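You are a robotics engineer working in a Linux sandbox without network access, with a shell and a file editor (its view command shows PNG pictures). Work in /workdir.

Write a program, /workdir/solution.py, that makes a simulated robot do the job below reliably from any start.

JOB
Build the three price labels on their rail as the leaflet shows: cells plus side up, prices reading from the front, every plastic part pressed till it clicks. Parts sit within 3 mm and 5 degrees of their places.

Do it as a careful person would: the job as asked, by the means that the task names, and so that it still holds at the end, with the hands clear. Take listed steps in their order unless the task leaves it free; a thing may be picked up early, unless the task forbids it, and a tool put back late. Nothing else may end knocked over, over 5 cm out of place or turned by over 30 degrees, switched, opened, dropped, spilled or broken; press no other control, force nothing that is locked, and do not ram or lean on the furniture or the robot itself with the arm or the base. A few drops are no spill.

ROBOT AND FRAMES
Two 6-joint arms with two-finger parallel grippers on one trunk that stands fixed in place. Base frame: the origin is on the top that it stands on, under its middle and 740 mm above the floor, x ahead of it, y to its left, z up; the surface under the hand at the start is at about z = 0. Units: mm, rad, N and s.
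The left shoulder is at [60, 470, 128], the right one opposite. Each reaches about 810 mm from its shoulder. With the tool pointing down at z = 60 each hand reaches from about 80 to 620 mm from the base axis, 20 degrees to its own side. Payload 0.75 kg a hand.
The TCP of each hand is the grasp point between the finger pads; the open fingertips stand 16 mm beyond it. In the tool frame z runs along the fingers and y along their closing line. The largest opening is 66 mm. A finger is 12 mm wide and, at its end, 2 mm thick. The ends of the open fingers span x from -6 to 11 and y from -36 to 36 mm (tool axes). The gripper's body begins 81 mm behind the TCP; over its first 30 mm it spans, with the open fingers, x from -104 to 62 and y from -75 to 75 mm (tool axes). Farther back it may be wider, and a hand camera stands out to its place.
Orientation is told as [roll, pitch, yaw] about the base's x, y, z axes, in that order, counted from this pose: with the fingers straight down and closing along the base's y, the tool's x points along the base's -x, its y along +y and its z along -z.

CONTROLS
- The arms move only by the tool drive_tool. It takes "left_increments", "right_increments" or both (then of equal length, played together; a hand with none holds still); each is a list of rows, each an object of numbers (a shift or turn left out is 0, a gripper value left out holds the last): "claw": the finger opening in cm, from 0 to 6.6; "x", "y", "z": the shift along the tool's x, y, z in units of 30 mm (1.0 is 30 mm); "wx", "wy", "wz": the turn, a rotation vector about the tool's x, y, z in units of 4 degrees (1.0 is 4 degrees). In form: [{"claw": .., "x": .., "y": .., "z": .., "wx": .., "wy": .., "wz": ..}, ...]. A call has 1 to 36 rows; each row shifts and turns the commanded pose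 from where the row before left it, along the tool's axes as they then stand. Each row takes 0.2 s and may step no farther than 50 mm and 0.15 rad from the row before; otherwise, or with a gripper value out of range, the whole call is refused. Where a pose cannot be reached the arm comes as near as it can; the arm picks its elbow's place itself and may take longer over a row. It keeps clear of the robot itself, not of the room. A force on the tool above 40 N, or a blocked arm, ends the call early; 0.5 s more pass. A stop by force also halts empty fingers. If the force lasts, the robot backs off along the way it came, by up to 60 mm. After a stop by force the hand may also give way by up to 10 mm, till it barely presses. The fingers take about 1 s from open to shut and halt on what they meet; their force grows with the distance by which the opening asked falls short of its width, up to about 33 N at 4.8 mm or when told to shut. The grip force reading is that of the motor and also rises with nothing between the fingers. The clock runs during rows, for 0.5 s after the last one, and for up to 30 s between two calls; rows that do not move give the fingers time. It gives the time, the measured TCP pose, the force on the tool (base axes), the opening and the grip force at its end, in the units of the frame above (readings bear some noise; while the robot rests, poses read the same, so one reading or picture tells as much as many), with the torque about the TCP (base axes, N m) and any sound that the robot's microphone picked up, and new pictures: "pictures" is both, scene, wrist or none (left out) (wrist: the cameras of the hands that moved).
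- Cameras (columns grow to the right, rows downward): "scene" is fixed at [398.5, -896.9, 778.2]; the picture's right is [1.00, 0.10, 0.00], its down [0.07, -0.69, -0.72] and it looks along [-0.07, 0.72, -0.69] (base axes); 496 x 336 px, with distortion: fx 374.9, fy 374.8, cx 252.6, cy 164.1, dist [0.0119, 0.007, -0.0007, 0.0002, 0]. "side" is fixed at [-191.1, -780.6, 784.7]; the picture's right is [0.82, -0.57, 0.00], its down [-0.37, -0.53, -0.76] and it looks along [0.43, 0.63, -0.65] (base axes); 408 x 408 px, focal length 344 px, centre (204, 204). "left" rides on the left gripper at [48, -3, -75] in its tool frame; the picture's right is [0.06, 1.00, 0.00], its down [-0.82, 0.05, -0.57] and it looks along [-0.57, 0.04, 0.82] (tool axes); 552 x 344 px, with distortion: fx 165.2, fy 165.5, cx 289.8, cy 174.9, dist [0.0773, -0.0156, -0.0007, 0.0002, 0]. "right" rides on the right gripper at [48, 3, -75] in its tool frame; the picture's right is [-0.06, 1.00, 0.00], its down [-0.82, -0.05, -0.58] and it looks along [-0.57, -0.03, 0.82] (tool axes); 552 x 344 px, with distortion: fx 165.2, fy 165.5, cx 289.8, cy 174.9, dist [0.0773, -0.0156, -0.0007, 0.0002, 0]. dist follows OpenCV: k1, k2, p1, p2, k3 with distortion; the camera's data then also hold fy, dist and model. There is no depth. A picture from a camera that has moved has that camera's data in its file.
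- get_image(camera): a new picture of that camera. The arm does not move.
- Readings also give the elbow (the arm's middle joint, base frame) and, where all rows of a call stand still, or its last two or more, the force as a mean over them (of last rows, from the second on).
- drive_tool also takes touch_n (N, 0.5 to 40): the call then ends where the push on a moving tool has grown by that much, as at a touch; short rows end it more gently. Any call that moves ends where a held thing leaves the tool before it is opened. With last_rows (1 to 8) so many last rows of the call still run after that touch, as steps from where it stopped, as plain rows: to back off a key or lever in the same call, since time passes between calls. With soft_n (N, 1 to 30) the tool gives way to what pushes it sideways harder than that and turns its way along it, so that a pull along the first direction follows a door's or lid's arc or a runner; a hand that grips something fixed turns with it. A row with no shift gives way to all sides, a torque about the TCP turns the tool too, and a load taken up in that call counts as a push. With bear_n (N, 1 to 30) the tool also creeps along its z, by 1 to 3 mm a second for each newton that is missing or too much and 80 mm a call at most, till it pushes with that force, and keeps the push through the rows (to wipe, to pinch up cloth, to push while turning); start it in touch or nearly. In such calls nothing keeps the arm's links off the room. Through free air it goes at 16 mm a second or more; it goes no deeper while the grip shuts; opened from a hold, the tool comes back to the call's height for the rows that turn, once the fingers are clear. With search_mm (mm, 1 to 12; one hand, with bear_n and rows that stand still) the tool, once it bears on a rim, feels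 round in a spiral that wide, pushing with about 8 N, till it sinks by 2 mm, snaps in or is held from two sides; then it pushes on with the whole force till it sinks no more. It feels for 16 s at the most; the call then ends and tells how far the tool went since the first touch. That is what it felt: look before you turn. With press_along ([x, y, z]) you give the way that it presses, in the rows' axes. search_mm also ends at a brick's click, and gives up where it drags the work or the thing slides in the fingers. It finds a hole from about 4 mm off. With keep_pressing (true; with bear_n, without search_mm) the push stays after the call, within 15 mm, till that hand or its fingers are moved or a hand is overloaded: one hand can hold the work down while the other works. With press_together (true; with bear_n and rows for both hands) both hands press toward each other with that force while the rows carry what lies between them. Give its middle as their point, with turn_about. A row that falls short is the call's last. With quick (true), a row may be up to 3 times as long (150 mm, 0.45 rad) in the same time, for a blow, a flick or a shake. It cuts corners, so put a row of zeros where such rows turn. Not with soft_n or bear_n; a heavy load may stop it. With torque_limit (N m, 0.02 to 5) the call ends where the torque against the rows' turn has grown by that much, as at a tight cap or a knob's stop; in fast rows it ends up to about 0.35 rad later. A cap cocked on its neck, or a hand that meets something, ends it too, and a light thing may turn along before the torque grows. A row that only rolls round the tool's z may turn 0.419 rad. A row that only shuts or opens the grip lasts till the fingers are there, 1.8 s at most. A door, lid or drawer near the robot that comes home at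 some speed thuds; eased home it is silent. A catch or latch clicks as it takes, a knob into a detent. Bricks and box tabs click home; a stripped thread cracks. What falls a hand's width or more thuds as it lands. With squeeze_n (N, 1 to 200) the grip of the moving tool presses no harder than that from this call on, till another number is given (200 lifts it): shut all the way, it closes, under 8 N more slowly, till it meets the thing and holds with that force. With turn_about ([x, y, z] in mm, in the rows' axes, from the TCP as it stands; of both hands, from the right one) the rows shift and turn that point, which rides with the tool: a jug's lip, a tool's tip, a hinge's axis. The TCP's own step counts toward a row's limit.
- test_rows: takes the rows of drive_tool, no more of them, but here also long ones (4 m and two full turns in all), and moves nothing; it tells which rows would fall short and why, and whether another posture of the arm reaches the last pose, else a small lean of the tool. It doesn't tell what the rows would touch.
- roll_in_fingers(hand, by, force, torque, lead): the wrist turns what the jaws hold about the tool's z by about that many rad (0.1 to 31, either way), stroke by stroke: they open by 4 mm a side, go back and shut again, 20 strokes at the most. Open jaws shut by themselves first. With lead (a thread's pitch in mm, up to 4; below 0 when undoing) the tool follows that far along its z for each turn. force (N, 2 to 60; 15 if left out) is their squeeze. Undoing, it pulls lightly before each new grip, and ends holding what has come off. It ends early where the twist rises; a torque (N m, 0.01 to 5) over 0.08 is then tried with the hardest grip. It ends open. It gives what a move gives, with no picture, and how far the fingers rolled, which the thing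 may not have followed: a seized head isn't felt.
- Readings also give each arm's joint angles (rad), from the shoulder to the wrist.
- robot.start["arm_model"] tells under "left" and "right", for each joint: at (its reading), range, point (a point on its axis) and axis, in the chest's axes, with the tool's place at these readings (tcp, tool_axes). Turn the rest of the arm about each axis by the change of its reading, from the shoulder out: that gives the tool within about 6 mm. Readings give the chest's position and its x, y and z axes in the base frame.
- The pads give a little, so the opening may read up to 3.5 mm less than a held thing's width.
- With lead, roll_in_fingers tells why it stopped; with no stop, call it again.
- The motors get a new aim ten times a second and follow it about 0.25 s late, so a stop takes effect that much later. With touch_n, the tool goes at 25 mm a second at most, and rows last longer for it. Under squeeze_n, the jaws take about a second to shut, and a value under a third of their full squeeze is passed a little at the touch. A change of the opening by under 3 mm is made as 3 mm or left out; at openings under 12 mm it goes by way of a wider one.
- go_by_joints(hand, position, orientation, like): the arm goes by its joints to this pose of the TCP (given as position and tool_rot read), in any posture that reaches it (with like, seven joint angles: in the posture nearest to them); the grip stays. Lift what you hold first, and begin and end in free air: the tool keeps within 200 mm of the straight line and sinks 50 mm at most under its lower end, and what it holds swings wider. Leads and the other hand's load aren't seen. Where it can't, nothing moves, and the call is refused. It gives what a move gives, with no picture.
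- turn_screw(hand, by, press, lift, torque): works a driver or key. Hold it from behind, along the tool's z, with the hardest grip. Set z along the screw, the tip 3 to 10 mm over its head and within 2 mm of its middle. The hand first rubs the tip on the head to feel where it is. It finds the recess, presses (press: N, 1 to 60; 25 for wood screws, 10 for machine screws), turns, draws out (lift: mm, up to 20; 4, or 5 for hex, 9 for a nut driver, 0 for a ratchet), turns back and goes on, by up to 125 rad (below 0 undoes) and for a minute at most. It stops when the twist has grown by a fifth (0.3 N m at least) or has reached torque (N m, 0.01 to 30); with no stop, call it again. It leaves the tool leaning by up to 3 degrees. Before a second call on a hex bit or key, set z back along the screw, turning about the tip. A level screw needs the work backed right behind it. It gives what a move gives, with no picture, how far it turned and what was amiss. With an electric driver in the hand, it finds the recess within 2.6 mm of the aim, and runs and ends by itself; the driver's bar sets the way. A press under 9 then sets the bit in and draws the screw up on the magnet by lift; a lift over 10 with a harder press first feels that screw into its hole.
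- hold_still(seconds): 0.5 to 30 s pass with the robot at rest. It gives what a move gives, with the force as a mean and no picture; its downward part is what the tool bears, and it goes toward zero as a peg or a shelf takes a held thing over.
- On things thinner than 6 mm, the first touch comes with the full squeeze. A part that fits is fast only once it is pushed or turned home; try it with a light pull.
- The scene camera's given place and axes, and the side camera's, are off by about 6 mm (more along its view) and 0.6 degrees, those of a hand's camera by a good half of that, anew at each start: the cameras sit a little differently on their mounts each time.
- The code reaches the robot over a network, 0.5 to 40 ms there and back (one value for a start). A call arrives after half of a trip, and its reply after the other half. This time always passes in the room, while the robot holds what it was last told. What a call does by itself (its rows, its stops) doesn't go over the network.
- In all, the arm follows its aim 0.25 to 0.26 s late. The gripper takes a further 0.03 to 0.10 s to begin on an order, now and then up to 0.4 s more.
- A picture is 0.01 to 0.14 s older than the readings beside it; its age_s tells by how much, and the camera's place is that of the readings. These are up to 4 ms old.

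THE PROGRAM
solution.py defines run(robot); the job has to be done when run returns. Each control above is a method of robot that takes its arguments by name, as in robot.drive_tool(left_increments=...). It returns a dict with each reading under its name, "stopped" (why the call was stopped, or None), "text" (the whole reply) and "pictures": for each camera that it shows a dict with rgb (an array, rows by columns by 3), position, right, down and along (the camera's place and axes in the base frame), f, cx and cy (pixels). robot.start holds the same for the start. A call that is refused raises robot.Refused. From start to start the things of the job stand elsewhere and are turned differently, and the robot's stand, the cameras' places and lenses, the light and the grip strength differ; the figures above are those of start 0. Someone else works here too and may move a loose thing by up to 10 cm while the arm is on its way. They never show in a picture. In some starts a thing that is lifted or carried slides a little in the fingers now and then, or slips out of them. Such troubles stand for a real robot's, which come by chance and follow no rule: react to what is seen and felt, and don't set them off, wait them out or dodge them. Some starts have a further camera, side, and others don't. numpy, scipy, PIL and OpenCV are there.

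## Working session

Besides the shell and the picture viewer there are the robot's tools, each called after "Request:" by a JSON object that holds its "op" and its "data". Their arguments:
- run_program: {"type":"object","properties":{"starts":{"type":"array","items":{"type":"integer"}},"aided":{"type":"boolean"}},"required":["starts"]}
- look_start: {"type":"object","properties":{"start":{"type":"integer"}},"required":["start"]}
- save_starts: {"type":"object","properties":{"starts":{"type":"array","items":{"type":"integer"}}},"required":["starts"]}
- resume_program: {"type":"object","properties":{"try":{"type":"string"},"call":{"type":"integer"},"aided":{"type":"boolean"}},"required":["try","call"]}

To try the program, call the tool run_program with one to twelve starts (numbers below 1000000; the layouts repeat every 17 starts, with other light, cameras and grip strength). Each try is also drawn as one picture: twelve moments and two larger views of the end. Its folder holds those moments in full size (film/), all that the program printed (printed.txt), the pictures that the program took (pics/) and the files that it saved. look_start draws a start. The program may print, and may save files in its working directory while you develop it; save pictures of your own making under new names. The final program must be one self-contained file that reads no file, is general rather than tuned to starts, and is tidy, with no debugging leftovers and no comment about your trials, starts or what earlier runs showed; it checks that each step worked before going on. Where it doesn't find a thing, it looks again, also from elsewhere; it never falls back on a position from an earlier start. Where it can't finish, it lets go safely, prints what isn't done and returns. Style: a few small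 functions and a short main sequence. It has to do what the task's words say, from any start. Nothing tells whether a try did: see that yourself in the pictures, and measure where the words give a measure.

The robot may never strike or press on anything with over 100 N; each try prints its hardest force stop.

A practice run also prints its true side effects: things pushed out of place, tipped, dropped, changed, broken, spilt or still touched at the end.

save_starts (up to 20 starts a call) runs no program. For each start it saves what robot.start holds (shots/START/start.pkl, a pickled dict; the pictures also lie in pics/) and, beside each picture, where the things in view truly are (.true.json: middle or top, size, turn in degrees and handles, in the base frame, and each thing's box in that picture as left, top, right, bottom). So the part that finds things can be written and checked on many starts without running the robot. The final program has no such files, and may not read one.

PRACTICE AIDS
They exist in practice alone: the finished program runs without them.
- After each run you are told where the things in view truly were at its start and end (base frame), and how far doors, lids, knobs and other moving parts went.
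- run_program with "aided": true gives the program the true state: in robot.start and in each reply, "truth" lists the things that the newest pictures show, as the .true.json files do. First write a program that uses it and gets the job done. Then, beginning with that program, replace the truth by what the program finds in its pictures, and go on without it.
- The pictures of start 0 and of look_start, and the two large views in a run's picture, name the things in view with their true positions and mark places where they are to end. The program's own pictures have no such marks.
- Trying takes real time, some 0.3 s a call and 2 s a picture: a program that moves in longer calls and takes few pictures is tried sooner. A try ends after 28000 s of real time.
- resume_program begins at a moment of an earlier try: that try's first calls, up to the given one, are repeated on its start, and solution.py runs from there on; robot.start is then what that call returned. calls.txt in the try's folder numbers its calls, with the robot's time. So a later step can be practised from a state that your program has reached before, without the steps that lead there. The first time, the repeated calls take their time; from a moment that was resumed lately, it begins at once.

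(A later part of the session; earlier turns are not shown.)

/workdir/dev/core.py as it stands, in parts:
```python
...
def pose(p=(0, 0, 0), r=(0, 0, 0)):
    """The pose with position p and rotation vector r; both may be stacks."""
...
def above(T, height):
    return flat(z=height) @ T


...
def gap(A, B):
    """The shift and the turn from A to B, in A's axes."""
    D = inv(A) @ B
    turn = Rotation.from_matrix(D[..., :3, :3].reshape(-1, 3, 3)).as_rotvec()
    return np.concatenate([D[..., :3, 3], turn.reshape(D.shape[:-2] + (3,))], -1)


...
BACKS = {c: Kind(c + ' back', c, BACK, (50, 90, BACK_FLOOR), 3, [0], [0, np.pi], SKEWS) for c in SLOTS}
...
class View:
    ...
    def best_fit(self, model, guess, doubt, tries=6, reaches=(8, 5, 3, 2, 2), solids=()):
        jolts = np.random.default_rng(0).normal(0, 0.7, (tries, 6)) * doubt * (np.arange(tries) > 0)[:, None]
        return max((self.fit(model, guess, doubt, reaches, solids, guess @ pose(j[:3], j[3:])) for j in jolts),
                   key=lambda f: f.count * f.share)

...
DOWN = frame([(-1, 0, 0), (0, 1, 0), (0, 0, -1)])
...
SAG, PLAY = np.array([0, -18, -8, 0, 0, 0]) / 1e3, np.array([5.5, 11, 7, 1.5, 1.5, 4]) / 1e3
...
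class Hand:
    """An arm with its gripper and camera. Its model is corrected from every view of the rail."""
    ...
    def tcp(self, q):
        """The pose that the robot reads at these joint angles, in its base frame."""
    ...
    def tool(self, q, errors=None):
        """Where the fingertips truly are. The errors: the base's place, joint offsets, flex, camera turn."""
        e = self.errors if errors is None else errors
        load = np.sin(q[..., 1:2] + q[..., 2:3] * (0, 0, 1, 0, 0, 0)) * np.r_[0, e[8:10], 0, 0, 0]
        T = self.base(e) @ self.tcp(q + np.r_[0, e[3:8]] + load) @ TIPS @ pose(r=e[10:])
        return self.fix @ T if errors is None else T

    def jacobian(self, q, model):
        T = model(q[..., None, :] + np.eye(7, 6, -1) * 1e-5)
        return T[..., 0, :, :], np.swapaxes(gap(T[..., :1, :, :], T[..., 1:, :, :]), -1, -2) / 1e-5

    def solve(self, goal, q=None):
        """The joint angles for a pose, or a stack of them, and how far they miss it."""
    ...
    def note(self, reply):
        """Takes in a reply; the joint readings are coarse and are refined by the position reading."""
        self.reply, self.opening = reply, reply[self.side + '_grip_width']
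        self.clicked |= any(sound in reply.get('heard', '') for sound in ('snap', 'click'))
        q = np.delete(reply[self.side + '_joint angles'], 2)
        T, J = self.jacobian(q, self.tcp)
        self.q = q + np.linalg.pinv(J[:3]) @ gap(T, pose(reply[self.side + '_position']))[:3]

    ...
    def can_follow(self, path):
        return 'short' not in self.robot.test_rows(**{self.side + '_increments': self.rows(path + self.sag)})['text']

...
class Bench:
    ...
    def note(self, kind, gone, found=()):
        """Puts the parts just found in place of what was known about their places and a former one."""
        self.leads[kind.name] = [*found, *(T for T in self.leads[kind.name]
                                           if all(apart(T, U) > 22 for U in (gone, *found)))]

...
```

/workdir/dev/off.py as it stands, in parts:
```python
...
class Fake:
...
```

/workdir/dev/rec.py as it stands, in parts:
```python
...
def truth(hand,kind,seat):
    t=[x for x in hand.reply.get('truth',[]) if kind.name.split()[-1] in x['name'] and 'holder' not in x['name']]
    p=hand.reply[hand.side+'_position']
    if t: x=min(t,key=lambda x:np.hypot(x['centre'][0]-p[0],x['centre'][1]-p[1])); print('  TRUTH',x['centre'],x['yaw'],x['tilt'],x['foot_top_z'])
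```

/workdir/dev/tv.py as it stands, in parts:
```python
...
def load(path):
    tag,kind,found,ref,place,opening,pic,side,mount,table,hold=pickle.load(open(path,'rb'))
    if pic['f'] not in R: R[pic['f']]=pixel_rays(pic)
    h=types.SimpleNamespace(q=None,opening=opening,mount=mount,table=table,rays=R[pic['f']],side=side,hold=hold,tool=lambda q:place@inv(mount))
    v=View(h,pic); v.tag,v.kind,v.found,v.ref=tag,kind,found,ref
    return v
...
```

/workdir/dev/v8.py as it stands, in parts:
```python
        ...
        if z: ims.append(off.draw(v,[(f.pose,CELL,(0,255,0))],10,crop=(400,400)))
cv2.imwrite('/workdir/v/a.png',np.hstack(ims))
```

```bash
cd /workdir; cat > dev/mm.py <<'EOF'
"""mm.py run:n run:n ... -> v/a.png (3 per row)"""
import sys,glob,cv2,numpy as np
ims=[]
for a in sys.argv[1:]:
    r,n=a.split(':'); r=r.replace('_','_start') if 'start' not in r else r
    im=cv2.resize(cv2.imread(glob.glob('/workdir/runs/%s/t%04d_*.jpg'%(r,int(n)))[0])[:620,130:1030],None,fx=.6,fy=.6,interpolation=cv2.INTER_AREA); cv2.putText(im,a,(5,20),0,.6,(0,255,255),2); ims.append(im)
k=min(3,len(ims))
while len(ims)%k: ims.append(ims[0]*0)
cv2.imwrite('/workdir/v/a.png',np.vstack([np.hstack(ims[i:i+k]) for i in range(0,len(ims),k)]))
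EOF
cat > dev/cl.py <<'EOF'
"""cl.py run a b side [name]: call log"""
import pickle,numpy as np,sys
np.set_printoptions(precision=1,suppress=True,linewidth=200)
r,a,b,side=sys.argv[1].replace('_','_start'),int(sys.argv[2]),int(sys.argv[3]),sys.argv[4]; name=sys.argv[5] if len(sys.argv)>5 else None
s,log=pickle.load(open('/workdir/runs/%s/log.pkl'%r,'rb'))
for i in range(a-1,b):
    n,kw,r=log[i]
    if n=='test_rows': continue
    rows=kw.get(side+'_increments',[])
    d=np.sum([[x[k] for k in 'xyz'] for x in rows],0)*30 if rows else 0
    c=[x for x in r.get('truth',[]) if name and name in x['name']]
    p=np.array(r[side+'_position'])
    c=min(c,key=lambda x:np.hypot(*(np.array(x['centre'][:2])-p[:2]))) if c else None
    print(i+1,n[:2],len(rows),np.round(d,1),p,r[side+'_force'],r[side+'_grip_width'],(c['centre'],c['yaw'],c['tilt'],c['foot_top_z']) if c else '',r.get('stopped') or '',r.get('heard') or '')
EOF
python dev/mm.py 033_27:290 033_27:303 033_29:175 033_33:220 033_33:254 033_29:955 033_29:963 033_29:1068 033_24:272; python dev/cl.py 033_27 289 318 left 'orange label'; python dev/cl.py 033_29 174 190 left 'pink label'
```

```text
289 dr 20 [404.7 161.6 115.9] [ 327.6 -101.3   66.4] [-4.4, 7.7, -1.0] 49.0 ([330.0, -105.0, 56.0], -90.0, 1, [46.0, 66.0])  
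290 dr 1 [0. 0. 0.] [ 327.5 -101.4   66.4] [-3.9, 7.0, -1.1] 49.0 ([330.0, -105.0, 56.0], -90.0, 1, [46.0, 66.0])  
291 dr 5 [-1.3  0.3 11.5] [ 329.3 -103.3   45.1] [4.9, -9.9, -0.5] 49.0 ([332.0, -106.0, 35.0], -90.0, 4, [22.0, 47.0])  
292 dr 4 [ 2.2 -0.3 -3.8] [ 331.1 -106.5   61.4] [1.0, -3.7, 1.1] 49.0 ([334.0, -110.0, 51.0], -90.0, 3, [39.0, 63.0])  
293 dr 4 [-3.   0.9  3.7] [ 329.3 -103.8   51.6] [-4.9, 9.5, -0.7] 49.0 ([332.0, -107.0, 41.0], -90.0, 4, [29.0, 54.0])  
294 dr 4 [ 0.3  0.3 -0.6] [ 327.3 -102.6   40.4] [5.9, -13.1, -1.4] 49.0 ([330.0, -106.0, 30.0], -90.0, 5, [17.0, 43.0])  
295 dr 5 [ 0.1  0.1 -1.7] [ 327.  -103.2   47.3] [0.0, 0.4, -1.6] 49.0 ([329.0, -106.0, 37.0], -90.0, 4, [24.0, 50.0])  
296 dr 4 [ 2.6 -1.1 -2.7] [ 328.4 -105.7   60.8] [-5.1, 9.1, -0.3] 49.0 ([331.0, -109.0, 50.0], -90.0, 3, [38.0, 63.0])  
297 dr 4 [-2.5  0.9  3.6] [ 327.1 -105.    56.5] [-5.2, 10.0, 0.1] 49.0 ([330.0, -108.0, 46.0], -90.0, 4, [34.0, 59.0])  
298 dr 4 [-1.4  0.3  1.6] [ 327.1 -101.9   42.7] [6.2, -12.1, -0.3] 49.0 ([330.0, -105.0, 32.0], -90.0, 5, [19.0, 45.0])  
299 dr 5 [ 3.2 -0.4 -4.7] [ 328.6 -104.3   56.2] [2.9, -6.4, 0.7] 49.0 ([331.0, -107.0, 46.0], -90.0, 4, [33.0, 58.0])  
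300 dr 4 [ 0.2 -0.6  1.5] [ 329.3 -105.8   58.6] [-4.9, 9.0, -0.5] 49.0 ([332.0, -109.0, 48.0], -90.0, 4, [36.0, 61.0])  
301 dr 4 [-3.1  1.   2.5] [ 327.4 -101.9   46.6] [-2.9, 6.6, -2.3] 49.0 ([330.0, -105.0, 36.0], -90.0, 5, [23.0, 49.0])  
302 dr 4 [ 2.8 -0.8 -2.9] [ 327.7 -105.1   55.6] [-3.6, 7.4, -1.5] 49.0 ([330.0, -108.0, 45.0], -90.0, 4, [33.0, 58.0])  
303 dr 1 [ 0.  0. -0.] [ 327.6 -105.1   55.7] [-4.0, 7.8, -0.3] 49.0 ([330.0, -108.0, 45.0], -90.0, 4, [33.0, 58.0])  
304 dr 4 [-1.3  0.9  1.9] [ 326.8 -103.9   49.2] [-3.5, 7.0, -0.7] 49.0 ([329.0, -107.0, 39.0], -90.0, 4, [26.0, 51.0])  
305 dr 4 [ 1.7 -0.3 -1.4] [ 328.  -106.4   57.1] [-1.4, 3.0, -1.1] 49.0 ([331.0, -109.0, 47.0], -90.0, 4, [34.0, 59.0])  
306 dr 4 [-1.5  0.4  2.1] [ 327.4 -103.5   44.9] [3.3, -7.0, -0.6] 49.0 ([330.0, -106.0, 34.0], -90.0, 5, [21.0, 47.0])  
307 dr 4 [ 2.2 -0.8 -3.6] [ 327.7 -105.6   49.2] [6.5, -9.8, 0.2] 49.0 ([330.0, -109.0, 39.0], -89.0, 4, [26.0, 51.0])  
308 dr 4 [ 2.  -0.4 -1.6] [ 328.9 -108.2   59.8] [1.8, -2.8, 0.9] 49.0 ([331.0, -111.0, 49.0], -90.0, 3, [37.0, 61.0])  
309 dr 4 [-2.3  0.6  3.1] [ 328.4 -105.4   47.3] [5.2, -10.1, 0.0] 49.0 ([331.0, -109.0, 37.0], -90.0, 4, [24.0, 50.0])  
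310 dr 4 [ 1.4 -0.3 -2.6] [ 329.  -107.9   61.2] [-5.0, 8.5, -1.1] 49.0 ([332.0, -111.0, 51.0], -90.0, 3, [39.0, 63.0])  
311 dr 4 [-4.2  1.1  3.8] [ 327.  -104.1   44.1] [5.0, -10.2, -0.8] 49.0 ([329.0, -107.0, 34.0], -90.0, 4, [21.0, 46.0])  
312 dr 4 [ 3.  -0.6 -3.9] [ 327.3 -105.1   45.9] [6.6, -12.0, -0.7] 49.0 ([330.0, -108.0, 35.0], -90.0, 4, [23.0, 48.0])  
313 dr 4 [ 1.9 -0.4 -3.2] [ 328.4 -105.6   56. ] [-3.2, 5.7, -1.5] 49.0 ([331.0, -109.0, 46.0], -90.0, 4, [33.0, 58.0])  
314 dr 4 [-0.2  0.   1.7] [ 329.2 -107.2   54.8] [3.0, -7.7, -0.4] 49.0 ([332.0, -110.0, 45.0], -90.0, 3, [32.0, 57.0])  
315 dr 4 [-0.1  0.1  0.9] [ 328.3 -105.5   48.1] [3.0, -6.1, -0.5] 49.0 ([331.0, -109.0, 38.0], -90.0, 4, [25.0, 50.0])  
318 go 0 0 [ 329.  -108.2   56.3] [-3.7, 7.5, -0.1] 49.0 ([332.0, -112.0, 46.0], -90.0, 3, [34.0, 58.0])  
174 dr 16 [-203.  182.   28.] [ 224.4 -110.4   59.1] [-2.6, 7.5, -1.2] 49.0 ([228.0, -104.0, 48.0], -90.0, 1, [37.0, 58.0])  
175 dr 1 [-0. -0.  0.] [ 224.4 -110.4   59.2] [-1.8, 7.1, -1.9] 49.0 ([228.0, -104.0, 48.0], -90.0, 1, [38.0, 58.0])  
176 dr 5 [-1.9  1.5 14.4] [ 225.3 -115.3   44.4] [-1.9, 9.8, -0.8] 49.0 ([229.0, -109.0, 32.0], -90.0, 1, [23.0, 42.0])  
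177 dr 4 [-0.1  0.  -1.6] [ 226.3 -115.8   44.5] [-0.2, 0.2, -0.4] 49.0 ([230.0, -110.0, 33.0], -90.0, 1, [23.0, 42.0])  
178 dr 4 [-0.  -0.  -1.6] [ 225.6 -115.    41.5] [-1.7, 2.9, -2.7] 49.0 ([229.0, -109.0, 30.0], -90.0, 1, [20.0, 40.0])  
179 dr 4 [-1.1 -0.3 -3.1] [ 226.6 -115.5   40.9] [4.0, -12.5, -1.0] 49.0 ([230.0, -109.0, 29.0], -90.0, 1, [19.0, 39.0])  
180 dr 4 [-1.2  0.1 -3.4] [ 226.6 -115.8   43.6] [2.2, -12.0, -1.1] 49.0 ([230.0, -110.0, 32.0], -90.0, 0, [22.0, 42.0])  
181 dr 4 [-0.7  0.5 -2.1] [ 226.4 -116.7   50.6] [1.6, -7.8, -0.2] 49.0 ([230.0, -111.0, 39.0], -90.0, 0, [29.0, 48.0])  
182 dr 4 [ 0.6 -0.4  1.3] [ 225.5 -114.4   46.8] [-1.5, 4.8, -2.5] 49.0 ([229.0, -108.0, 35.0], -90.0, 0, [26.0, 45.0])  
183 dr 2 [-1.   0.8  0.4] [ 227.4 -117.2   48.2] [1.6, -6.0, -0.6] 49.0 ([231.0, -111.0, 36.0], -90.0, 1, [27.0, 46.0])  
184 dr 2 [ 0.3 -0.6 -0.9] [ 226.8 -116.1   50.9] [-0.7, 2.0, -1.9] 49.0 ([230.0, -110.0, 39.0], -90.0, 0, [30.0, 49.0])  
185 dr 4 [0.1 0.2 0.1] [ 226.9 -116.1   52.9] [-1.8, 6.5, 0.3] 49.0 ([230.0, -110.0, 41.0], -90.0, 0, [32.0, 51.0])  
186 dr 4 [ 1.3 -0.6  2.5] [ 225.7 -114.9   49.1] [-2.2, 7.5, -1.3] 49.0 ([229.0, -109.0, 38.0], -90.0, 0, [28.0, 47.0])  
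187 dr 4 [-0.1  0.5  0.7] [ 226.8 -117.    53.5] [0.8, 0.4, -0.4] 49.0 ([230.0, -111.0, 42.0], -90.0, 0, [32.0, 51.0])  
190 go 0 0 [ 226.4 -116.4   53.5] [-2.7, 8.3, -1.0] 49.0 ([230.0, -111.0, 42.0], -90.0, 0, [32.0, 51.0])  
```

View /workdir/v/a.png

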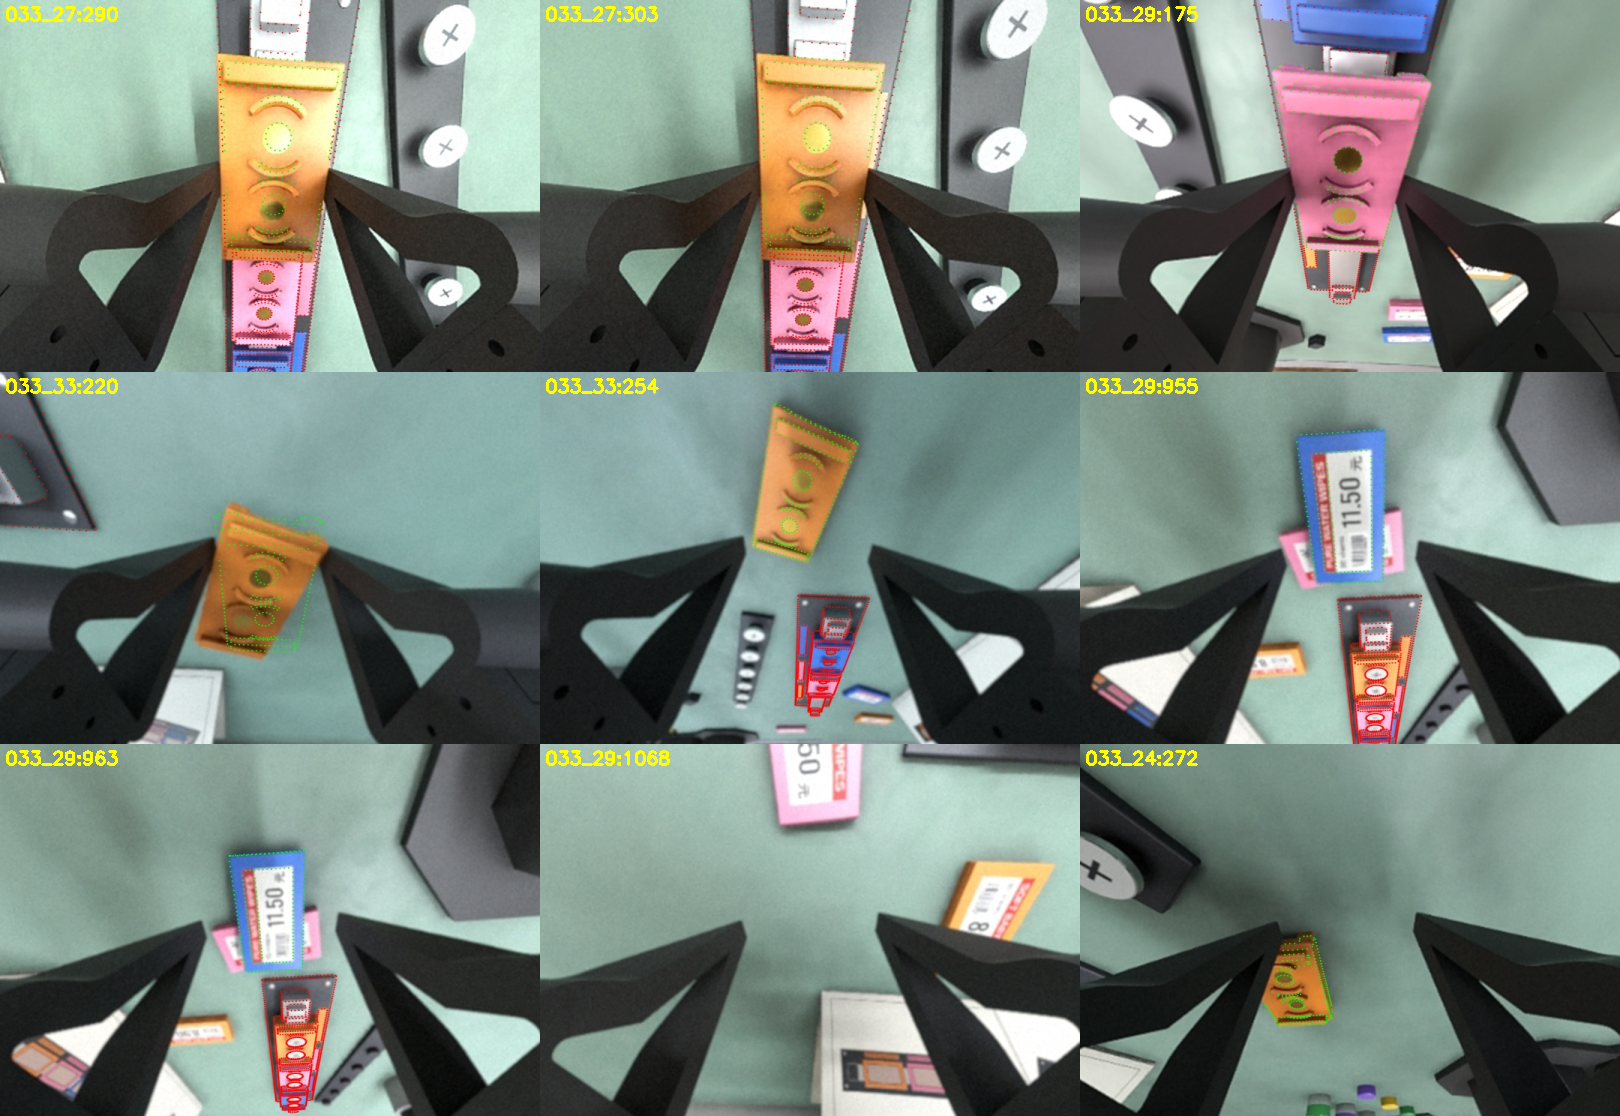

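```bash
cd /workdir
cat > dev/w2.py <<'EOF'
from tv import *
v=load('/workdir/runs/033_start27/t0290.pkl'); kind=BACKS['orange']; held=v.ref
doubt = abs(np.array([(3, 0.4, 2), (0.01, 0.06, 0.01)]) @ v.hand.hold[:3, :3].T).ravel()
for drop in (0,-2,2,4,6,8,10):
    fit=v.best_fit(kind.shape, above(held,-drop), doubt, 3, (6,4,3,2,1.5)); print(drop,gap(held,fit.pose)*[1,1,1,57,57,57],round(fit.share,2),round(fit.snug,2))
print(v.hand.hold)
EOF
cd dev; python w2.py; cd ..; python dev/cl.py 033_27 284 290 left 'orange label'; python dev/mm.py 033_27:286 033_27:290 033_36:587 033_36:589
cat > dev/w3.py <<'EOF'
"""friction per start from follow calls"""
import sys,pickle,numpy as np
from jl import *
np.set_printoptions(precision=1,suppress=True,linewidth=200,floatmode='fixed',sign=' ')
for st_ in sys.argv[1:]:
  st,log=pickle.load(open(f'/workdir/runs/{st_}/log.pkl','rb'))
  for s in ('left','right'):
    h=Hand(off.Fake(st),s); h.errors[:]=0; cmd=None; X=[]
    def ik(cmd):
        aim=h.q.copy()
        for _ in range(4):
            T,J=h.jacobian(aim,h.tcp); aim=aim+np.linalg.solve(J,gap(T,cmd))
        return aim
    for i,(n,kw,r) in enumerate(log,1):
        if n=='test_rows': continue
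        q0=h.q; h.note(r)
        if n=='go_by_joints' and kw['hand']==s:
            cmd=pose(kw['position'],Rotation.from_euler('xyz',kw['orientation']).as_rotvec())@inv(DOWN)
        elif cmd is not None and s+'_increments' in kw:
            for w in kw[s+'_increments']: prev=cmd; cmd=cmd@pose([w[k]*30 for k in 'xyz'],[w['w'+k]*np.radians(4) for k in 'xyz'])
            rows=kw[s+'_increments']
            if len(rows)>=4 and all(abs(rows[-2][k])<1e-9 for k in 'xyz') and any(abs(rows[-1][k])>1e-3 for k in 'xyz'):
                a,b=ik(prev),ik(cmd); way=np.round((a-b)/PLAY)
                X.append((way,a-h.q,norm(h.tcp(h.q)[:2,3]-h.shoulder[:2]),h.q-q0))
    way,lead,reach,mv=map(np.array,zip(*X))
    out=[]
    for j in (0,1,2):
      for lo,hi in ((0,450),(450,900)):
        m=(way[:,j]!=0)&(reach>lo)&(reach<hi)&(abs(mv[:,j])<.1)
        if m.sum()<8: out.append('   -   '); continue
        A=np.c_[np.ones(m.sum()),way[m,j]]; c=np.linalg.lstsq(A,lead[m,j]*1e3,rcond=None)[0]
        out.append('%5.1f±%4.1f(%.1f)'%(*c,np.std(lead[m,j]*1e3-A@c)))
    print(st_[-2:],s[0],' '.join(out))
EOF
cd dev; python w3.py 033_start24 033_start25 033_start27 033_start29 033_start31 033_start32 033_start33 033_start34 033_start35 033_start36
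```

```text
0 [-0.46 -1.79  1.14 -3.15 -0.14  0.33] 0.64 0.31
-2 [-0.31 -1.66  1.56 -1.63 -0.26  0.26] 0.65 0.34
2 [-0.78 -0.76 -1.36  0.67 -0.19  0.07] 0.55 0.3
4 [ 0.   -0.87 -6.39  3.99 -0.11  0.07] 0.63 0.35
6 [ 0.07 -0.95 -6.72  3.65  0.01 -0.12] 0.67 0.4
8 [ 0.11 -0.96 -6.83  3.54  0.02 -0.14] 0.68 0.4
10 [ 0.2  -0.95 -7.02  3.21  0.03 -0.15] 0.69 0.38
[[-0.    1.   -0.   -0.28]
 [ 0.96  0.    0.29  0.58]
 [ 0.29 -0.   -0.96  4.21]
 [ 0.    0.    0.    1.  ]]
284 dr 7 [0. 0. 0.] [562.  256.4  18.1] [3.8, -2.1, 4.3] 49.0 ([559.0, 251.0, 9.0], -120.0, 0, [0.0, 19.0])  
285 dr 8 [ 13.3  -0.6 -42.9] [561.3 257.1  54.8] [-2.6, 1.1, -1.3] 49.0 ([558.0, 252.0, 46.0], -120.0, 0, [36.0, 55.0])  
286 dr 1 [0. 0. 0.] [562.  256.6  54.7] [4.3, -0.6, -0.7] 49.0 ([559.0, 252.0, 46.0], -120.0, 0, [37.0, 55.0])  
287 go 0 0 [562.1 256.7  54.6] [2.6, -1.4, -1.4] 49.0 ([559.0, 252.0, 46.0], -120.0, 0, [36.0, 55.0])  
289 dr 20 [404.7 161.6 115.9] [ 327.6 -101.3   66.4] [-4.4, 7.7, -1.0] 49.0 ([330.0, -105.0, 56.0], -90.0, 1, [46.0, 66.0])  
290 dr 1 [0. 0. 0.] [ 327.5 -101.4   66.4] [-3.9, 7.0, -1.1] 49.0 ([330.0, -105.0, 56.0], -90.0, 1, [46.0, 66.0])  
24 l  -0.3± 5.2(1.7)   0.2± 5.1(0.7) -15.6±11.4(1.9) -21.3±13.6(2.6)  -7.3± 8.3(2.2) -11.6± 9.0(2.9)
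24 r  -0.0± 5.8(1.7)  -0.0± 5.8(1.4) -13.7±10.7(3.6) -21.9±13.6(3.2)  -9.5± 8.6(2.4) -10.5± 7.8(2.9)
25 l    -      0.4± 6.1(0.9)    -    121.1±-129.8(800.9)    -    -315.0±-291.6(1838.4)
25 r   0.3± 6.3(1.6)   0.0± 5.4(1.1) -14.1± 9.8(2.9) -20.4±12.9(2.2)  -9.3± 8.7(2.4) -10.5± 8.6(3.4)
27 l  -0.0± 6.2(2.2)   0.5± 5.6(1.5) -14.7±11.3(3.9) -24.0±12.9(5.6)  -9.3± 9.8(4.7)  -8.5± 6.0(13.4)
27 r   0.6± 6.1(2.0)  -0.7± 5.7(1.6) -15.8±12.9(4.2) -22.6±13.4(4.2)  -9.9± 8.1(2.9)  -9.9± 7.3(5.8)
29 l  -0.1± 6.4(2.6)  -0.3± 6.0(1.5) -14.1±13.2(3.7) -22.5±13.1(4.4)  -9.6± 7.5(2.4) -11.0± 8.6(4.6)
29 r  -0.1± 4.4(2.1)  -0.2± 5.7(1.1) -12.6± 9.9(4.0) -22.2±13.3(3.2)  -8.8± 8.6(3.0)  -8.6± 8.8(4.4)
31 l   0.4± 6.0(2.6)   0.7± 5.5(1.2) -15.8±12.4(2.9) -22.6±12.9(4.3)  -8.6± 7.1(2.8) -11.4± 6.3(6.0)
31 r  -0.1± 5.3(2.6)   0.0± 5.5(1.0) -14.4±11.0(3.4) -22.7±13.8(3.7)  -9.2± 8.6(2.3)  -8.7± 6.8(5.1)
32 l  -0.2± 2.9(5.7)   0.1± 6.3(1.2) -15.0±12.4(5.0) -22.0±14.2(3.9)  -9.7± 9.6(6.1)  -9.3± 6.6(5.8)
32 r   0.1± 3.9(2.4)   0.4± 4.1(1.4) -16.3±12.0(3.7) -20.6±12.9(3.2) -10.3± 9.1(4.4) -10.7± 8.4(5.1)
33 l  -0.7± 5.3(1.9)   0.2± 6.0(1.0) -16.1±11.6(4.6) -25.2±12.7(5.2)  -8.9± 8.7(3.3)  -9.5± 7.9(4.7)
33 r   0.2± 6.1(2.4)  -0.8± 4.9(1.4) -16.2±13.4(2.1) -20.0±13.0(2.5) -10.1± 8.3(4.4) -10.6± 8.1(4.1)
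34 l   0.4± 8.0(3.5)  -0.4± 6.2(1.6)    -    -22.9±13.5(3.9)    -    -10.4± 8.7(5.3)
34 r   1.0± 6.4(1.8)   1.6± 7.2(2.7) -15.7±11.0(3.4) -22.8±12.9(3.2)  -8.8± 8.6(3.5)  -6.9± 9.3(4.4)
35 l   0.9± 5.1(2.0)   0.0± 5.9(0.8) -16.0±12.0(2.7) -23.5±13.8(3.3)  -9.4± 8.2(2.3)  -8.9± 5.3(4.9)
35 r   0.3± 5.2(1.4)   0.6± 5.8(1.6) -16.4±11.4(2.9) -20.9±12.7(2.7)  -8.4± 6.5(2.0)  -8.8± 7.6(3.1)
36 l   0.3± 5.5(2.9)    -    -15.5±10.8(2.4)    -    -10.1± 9.0(2.8)    -   
36 r  -0.5± 5.4(2.7)  -0.1± 4.6(1.2) -11.6± 8.9(4.2) -22.2±13.2(4.7)  -8.5± 8.9(2.9)  -8.4± 8.9(4.5)
```

View /workdir/v/a.png

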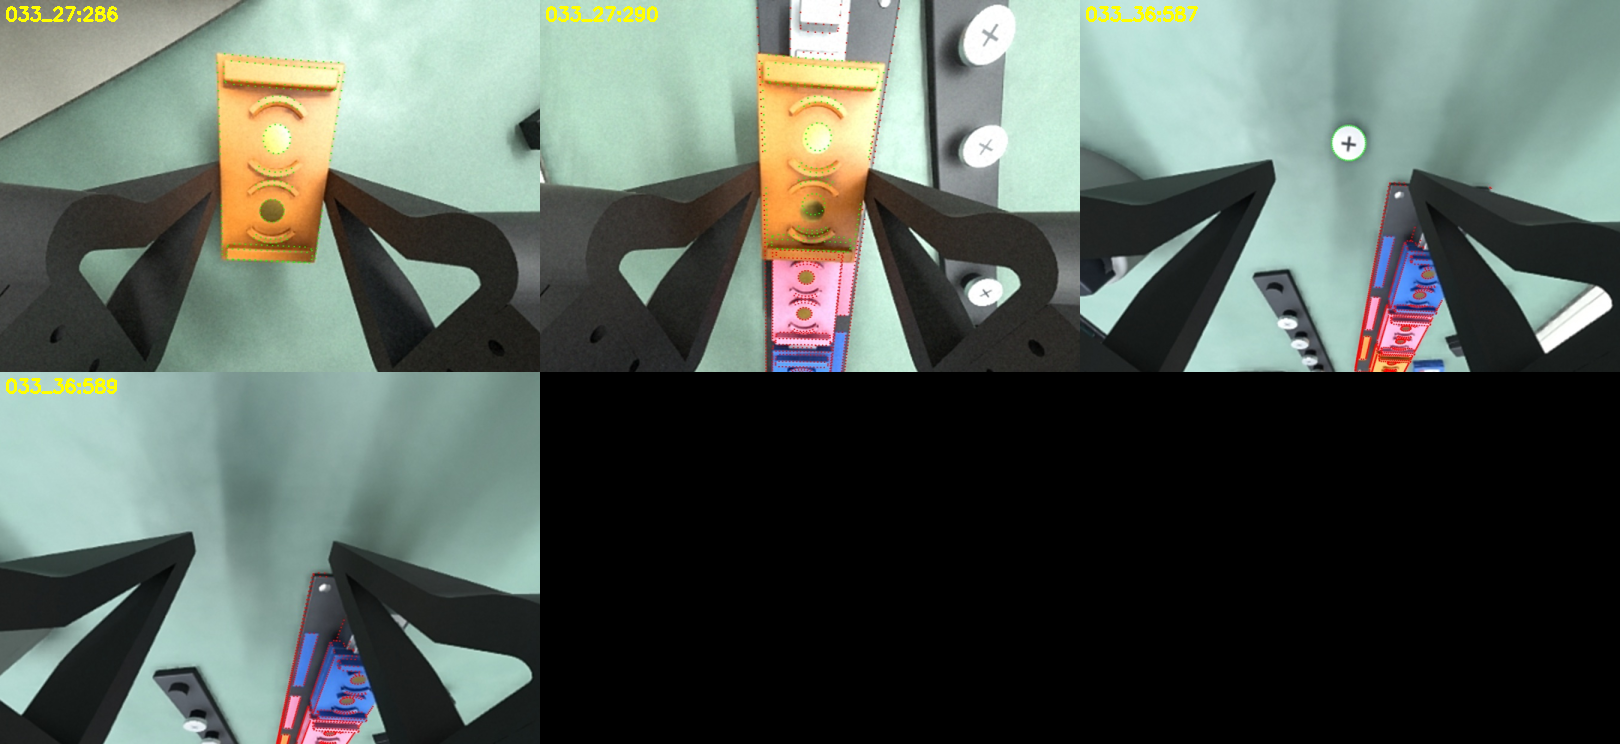

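```bash
cd /workdir/dev; cat > w4.py <<'EOF'
import sys,pickle,numpy as np
from jl import *
np.set_printoptions(precision=1,suppress=True,linewidth=200,floatmode='fixed',sign=' ')
X=[]
for st_ in sys.argv[1:]:
  st,log=pickle.load(open(f'/workdir/runs/{st_}/log.pkl','rb'))
  for s in ('left','right'):
    h=Hand(off.Fake(st),s); h.errors[:]=0; cmd=None
    def ik(cmd):
        aim=h.q.copy()
        for _ in range(4):
            T,J=h.jacobian(aim,h.tcp); aim=aim+np.linalg.solve(J,gap(T,cmd))
        return aim
    for i,(n,kw,r) in enumerate(log,1):
        if n=='test_rows': continue
        q0=h.q; h.note(r)
        if n=='go_by_joints' and kw['hand']==s:
            cmd=pose(kw['position'],Rotation.from_euler('xyz',kw['orientation']).as_rotvec())@inv(DOWN)
        elif cmd is not None and s+'_increments' in kw:
            for w in kw[s+'_increments']: prev=cmd; cmd=cmd@pose([w[k]*30 for k in 'xyz'],[w['w'+k]*np.radians(4) for k in 'xyz'])
            rows=kw[s+'_increments']
            if len(rows)>=4 and all(abs(rows[-2][k])<1e-9 for k in 'xyz') and any(abs(rows[-1][k])>1e-3 for k in 'xyz'):
                a,b=ik(prev),ik(cmd); way=np.round((a-b)/PLAY)
                if abs(way).max()>1 or abs(a-h.q).max()>.1: continue
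                T,J=h.jacobian(h.q,h.tcp); J=np.kron(np.eye(2),T[:3,:3])@J
                X.append((way,a-h.q,h.q,h.q-q0,J,len(rows),norm(h.tcp(h.q)[:2,3]-h.shoulder[:2]),b-h.q,norm(h.arm(h.tool(h.q)))))
pickle.dump(X,open('/workdir/v/fr.pkl','wb'))
EOF
python w4.py 033_start24 033_start25 033_start27 033_start29 033_start31 033_start32 033_start33 033_start34 033_start35 033_start36 030_start19 030_start20 030_start22 030_start23 030_start26 030_start28; python - <<'EOF'
import pickle,numpy as np
np.set_printoptions(precision=1,suppress=True,linewidth=200,floatmode='fixed',sign=' ')
way,lead,q,mv,J,n,reach,rel,arm=map(np.array,zip(*pickle.load(open('/workdir/v/fr.pkl','rb'))))
print(len(way))
for lo,hi in ((.3,.5),(.5,.7),(.7,.9),(.9,1.2),(1.2,1.6),(1.6,2),(2,3)):
  for short in (1,0):
    m=(q[:,2]>lo)&(q[:,2]<hi)&((n<=4)==short)
    if m.sum()<8: continue
    res=np.zeros((m.sum(),6)); out=''
    for j in range(6):
        A=np.c_[np.ones(m.sum()),way[m,j]]; k=way[m,j]!=0; c=np.linalg.lstsq(A[k],lead[m,j][k],rcond=None)[0]; res[:,j]=(lead[m,j]-A@c)*k
        if j in(1,2,4): out+=' %5.1f±%4.1f(%4.1f)'%(*c*1e3,res[k,j].std()*1e3)
    e=(J[m]@res[...,None])[...,0]
    print(lo,'short' if short else 'long ',m.sum(),'arm %.0f'%arm[m].mean(),out,'xyz',e[:,:3].std(0))
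EOF
```

```text
3791
0.3 short 21 arm 602  -29.0±10.7( 5.4)  -5.9± 1.4(22.2)  -3.9±-4.1(13.5) xyz [ 0.7  1.3  4.9]
0.5 short 26 arm 593  -26.0±12.8( 3.3) -10.4± 8.0( 8.9)  -0.8± 3.6( 5.9) xyz [ 0.7  1.1  3.8]
0.5 long  41 arm 589  -25.3±13.4( 4.7)  -8.7± 5.4( 8.8)  -4.1± 2.5( 6.2) xyz [ 1.0  0.9  2.3]
0.7 short 128 arm 577  -24.8±12.5( 4.0) -12.0± 6.2( 5.9)   0.0± 2.6( 4.9) xyz [ 0.6  0.9  2.3]
0.7 long  86 arm 577  -23.9±14.3( 5.5) -10.8± 7.3( 9.6)  -1.1± 1.3( 6.2) xyz [ 1.4  1.1  2.1]
0.9 short 221 arm 552  -21.9±14.3( 5.1)  -9.0± 7.0( 5.2)  -0.6± 1.9( 4.6) xyz [ 0.7  0.9  3.1]
0.9 long  263 arm 552  -22.5±15.0( 4.1) -10.7± 9.0( 6.3)  -0.9± 1.8( 4.5) xyz [ 1.0  1.0  1.6]
1.2 short 278 arm 497  -21.0±12.9( 2.7)  -9.1± 7.2( 3.4)  -0.5± 1.5( 3.3) xyz [ 0.7  0.9  1.2]
1.2 long  642 arm 495  -19.4±13.5( 3.7) -10.0± 9.0( 4.4)  -0.3± 2.3( 3.7) xyz [ 0.9  0.9  1.4]
1.6 short 226 arm 429  -18.1±11.9( 2.6)  -8.8± 8.1( 2.9)  -0.9± 2.1( 3.0) xyz [ 0.8  0.8  1.0]
1.6 long  973 arm 417  -12.8± 9.2( 6.3)  -9.4± 9.2( 4.0)  -0.3± 2.2( 3.4) xyz [ 1.0  0.9  1.9]
2 short 214 arm 324  -11.6± 8.8( 3.3)  -8.6± 7.7( 2.1)  -0.5± 1.6( 3.0) xyz [ 0.7  0.7  1.0]
2 long  669 arm 315   -9.9± 8.4( 3.9)  -8.7± 8.9( 2.9)  -0.2± 2.1( 3.0) xyz [ 0.8  0.8  1.0]
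```

```bash
cd /workdir; python - <<'EOF'
import glob,re,numpy as np
rows=[]
for f in sorted(glob.glob('runs/033_*/out.txt')+glob.glob('runs/030_*/out.txt')):
    L=open(f).read().split('\n'); cell=False
    for i,l in enumerate(L):
        if ' plan ' in l: cell='plan cell' in l; sign=1 if ' left ' in l else -1
        if cell and l.startswith('  lowered'):
            num=lambda l:[float(x) for x in re.findall(r'-?\d+\.\d*',l)]
            a=num(l); ps=[]
            for m in L[i+1:i+6]:
                if m.startswith('  pressed'): ps.append(num(m))
                else: break
            if ps: rows.append((f[5:16],a[0],a[2]*sign,[(p[0],round(p[1]*sign,2),p[2]) for p in ps]))
            else: print('blocked',f[5:16],a[:4])
y1=np.array([r[3][0][1] for r in rows]); print(len(rows),np.percentile(y1,[0,2,5,10,25,50,75,90,95,100]))
print(np.percentile([r[1] for r in rows],[0,5,50,90,95,100]), np.percentile([abs(r[3][0][0]) for r in rows],[50,90,95,100]))
for r in rows:
    if r[3][0][1]<0.3 or r[3][0][1]>2.4: print(r)
EOF
```

```text
blocked 030_start24 [3.7, -0.41, 0.52, 5.69]
blocked 030_start24 [3.9, -1.2, -0.74, 5.86]
blocked 030_start26 [9.0, 0.04, -2.21, 11.02]
blocked 030_start29 [8.1, 0.08, 2.8, 9.82]
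blocked 033_start25 [1.0, -0.47, 0.74, 2.94]
blocked 033_start25 [10.6, 0.58, 2.13, 12.63]
blocked 033_start25 [3.8, 0.62, 2.31, 5.75]
blocked 033_start25 [3.6, 0.87, 1.96, 5.62]
blocked 033_start25 [1.5, 0.47, 2.29, 3.54]
blocked 033_start25 [4.5, -0.51, -1.94, 6.47]
blocked 033_start25 [4.3, -0.05, -2.14, 6.3]
blocked 033_start25 [3.2, -0.01, -1.38, 5.24]
blocked 033_start25 [3.8, 0.31, -1.82, 5.75]
blocked 033_start25 [-1.3, 0.12, 0.48, 0.74]
blocked 033_start25 [3.1, 0.21, 1.66, 5.09]
blocked 033_start25 [3.2, 0.72, 1.72, 5.2]
blocked 033_start25 [3.1, 0.11, 2.21, 5.07]
blocked 033_start25 [2.3, 0.29, 2.2, 4.26]
blocked 033_start25 [-0.2, 0.58, 0.88, 1.79]
blocked 033_start25 [-0.3, -1.3, 0.48, 1.69]
blocked 033_start25 [0.2, 0.13, 1.62, 2.15]
blocked 033_start25 [9.2, 0.3, 2.41, 11.17]
blocked 033_start25 [9.5, 0.71, 1.7, 11.5]
blocked 033_start25 [9.8, 0.91, 2.35, 11.76]
blocked 033_start25 [10.6, 0.64, 1.51, 12.54]
blocked 033_start25 [0.1, -0.46, 0.8, 2.06]
blocked 033_start25 [8.7, 0.51, 2.16, 10.67]
blocked 033_start25 [7.5, 0.58, 2.15, 9.5]
blocked 033_start25 [7.0, 0.7, 2.07, 9.06]
blocked 033_start25 [5.1, 0.83, 2.38, 7.19]
blocked 033_start25 [2.9, 0.24, 1.69, 4.93]
blocked 033_start25 [3.0, 0.63, 2.55, 4.95]
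blocked 033_start25 [3.0, 1.1, 3.34, 5.0]
blocked 033_start25 [3.1, 0.65, 1.85, 5.01]
blocked 033_start25 [4.6, 1.04, 2.14, 6.57]
blocked 033_start25 [4.2, 1.09, 2.74, 6.18]
blocked 033_start25 [3.6, 0.96, 2.1, 5.59]
blocked 033_start25 [3.8, 0.52, 1.98, 5.78]
blocked 033_start32 [6.2, 0.62, 2.24, 8.19]
blocked 033_start32 [6.2, 0.78, 1.19, 8.18]
blocked 033_start32 [8.8, 0.7, 1.69, 10.81]
blocked 033_start32 [8.8, 0.62, 2.06, 10.83]
blocked 033_start32 [8.7, 0.55, 1.96, 10.66]
blocked 033_start32 [8.6, -0.95, 2.06, 10.65]
blocked 033_start32 [8.5, -0.09, 1.78, 10.44]
blocked 033_start32 [8.3, -0.38, 1.83, 10.29]
blocked 033_start32 [8.2, -0.33, 0.8, 10.23]
blocked 033_start32 [8.0, -0.28, 0.99, 9.94]
blocked 033_start32 [9.0, 2.4, 1.55, 11.01]
blocked 033_start32 [8.4, -0.48, 1.94, 10.44]
blocked 033_start32 [2.6, 1.34, 1.15, 4.66]
blocked 033_start32 [0.0, -1.07, 0.72, 2.05]
blocked 033_start32 [1.0, -0.01, 1.06, 2.95]
blocked 033_start32 [-0.9, -0.31, 1.47, 1.14]
blocked 033_start35 [5.8, 0.25, 1.54, 7.77]
blocked 033_start35 [8.3, -0.07, 1.35, 10.32]
blocked 033_start35 [4.2, -1.39, 1.77, 6.16]
blocked 033_start35 [4.5, -0.39, 1.59, 6.53]
blocked 033_start35 [3.5, -0.68, 1.37, 5.49]
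blocked 033_start36 [3.5, -0.16, 1.57, 5.47]
blocked 033_start36 [3.1, -0.09, 1.23, 5.06]
blocked 033_start36 [3.8, 0.02, 1.22, 5.8]
blocked 033_start36 [2.8, 0.35, 1.99, 4.73]
blocked 033_start36 [2.7, -0.41, 0.95, 4.69]
blocked 033_start36 [2.5, 0.25, 2.27, 4.48]
blocked 033_start36 [2.6, 0.42, 1.4, 4.63]
blocked 033_start36 [3.2, 0.61, 2.05, 5.17]
blocked 033_start36 [3.5, 0.58, 2.18, 5.51]
blocked 033_start36 [4.0, 0.76, 3.0, 6.01]
160 [-0.79   -0.1756  0.067   0.419   0.845   1.195   1.59    2.252   4.19
  8.12  ]
[-0.8   -0.1    0.85   1.4    1.905  2.4  ] [0.23  0.63  0.682 2.05 ]
('030_start23', 1.4, -1.26, [(-0.15, 2.62, 1.12)])
('033_start24', 0.7, -0.42, [(-0.23, 0.24, -0.18), (-0.05, 0.44, -0.36)])
('033_start27', 1.3, -2.67, [(-0.08, -0.36, 3.17), (0.06, 0.99, 3.19), (0.16, 5.29, 3.53), (0.29, 6.84, 3.69)])
('033_start27', 0.9, -2.02, [(0.49, 3.3, 2.44), (0.61, 3.62, 2.45), (1.06, 3.63, 2.29), (0.27, 4.08, 2.01)])
('033_start29', 1.0, -1.09, [(-0.27, -0.06, 1.09), (-0.34, -0.09, 1.03)])
('033_start31', 0.9, -1.5, [(-0.15, 2.6, 2.16), (-0.19, 2.64, 2.14), (-0.22, 2.67, 1.94)])
('033_start31', 0.2, -2.32, [(-0.53, 0.17, 0.37), (-0.34, 0.39, 0.16)])
('033_start32', 0.5, -1.6, [(-0.03, -0.11, -0.26), (-0.05, -0.04, -0.42)])
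('033_start33', 0.9, -1.32, [(0.41, 0.07, 2.36), (0.24, 0.5, 1.97)])
('033_start33', -0.4, -1.48, [(-0.04, -0.01, -0.1), (-0.06, -0.04, -0.22)])
('033_start35', -0.7, -0.74, [(-1.65, 8.12, -5.2), (0.36, 5.82, -5.39)])
('033_start35', 0.6, -1.12, [(-0.76, 6.42, -1.75), (-0.23, 5.33, -1.8)])
('033_start35', 0.8, -1.7, [(-0.04, 4.19, -0.51), (-0.08, 5.88, -0.7)])
('033_start35', 0.7, -1.64, [(-0.79, 5.13, -1.09), (-0.43, 5.51, -1.27)])
('033_start35', -0.1, -2.35, [(-0.67, 5.0, -0.57), (0.84, 5.41, -0.74)])
('033_start35', 0.2, -2.35, [(-0.55, 5.36, -0.75), (-0.32, 5.02, -0.79)])
('033_start35', -0.8, -1.04, [(-0.72, 3.4, -1.16), (-0.45, 4.08, -1.21)])
('033_start35', 0.3, -1.22, [(-2.05, 4.19, -0.32), (-1.56, 5.22, 0.13)])
('033_start36', 0.8, -1.57, [(-1.65, -0.79, 2.59), (-1.97, -0.75, 2.78), (-6.79, 1.57, 2.56), (-7.46, 2.07, 2.68)])
('033_start36', 0.9, -2.05, [(-0.05, 0.27, -0.02), (-0.05, 0.4, -0.08)])
('033_start36', 1.0, -0.73, [(0.14, 0.01, 2.75), (0.11, 0.12, 2.57), (0.14, 0.16, 2.39), (0.07, 0.4, 2.22)])
('033_start36', 2.4, -1.92, [(0.47, -0.31, 4.41), (0.53, 1.05, 4.5), (0.57, 2.4, 4.5), (0.53, 3.96, 4.4)])
('033_start36', 1.0, -1.4, [(0.26, 4.57, 3.33), (0.52, 4.96, 3.42), (0.1, 6.1, 3.31), (0.62, 6.63, 3.2)])
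('033_start36', 1.5, -2.14, [(0.68, 2.93, 3.72), (0.95, 4.36, 3.66), (1.0, 4.35, 3.61), (0.97, 4.99, 3.55)])
('033_start36', 2.0, -2.43, [(0.64, -0.19, 3.88), (0.83, 1.8, 4.18), (0.58, 3.25, 3.8), (0.22, 4.29, 4.03)])
('033_start36', 2.1, -1.29, [(0.63, 0.26, 3.97), (0.73, 1.27, 3.76), (0.84, 2.66, 3.76), (0.87, 3.99, 3.86)])
('033_start36', 1.1, -1.03, [(0.01, 4.75, 2.11), (0.45, 6.11, 2.46), (0.09, 6.99, 2.53), (0.03, 7.5, 2.6)])
('033_start36', 0.9, -1.42, [(-0.18, 2.91, 2.36), (-0.55, 4.4, 2.6), (-0.41, 6.12, 2.44), (0.22, 7.64, 2.5)])
```

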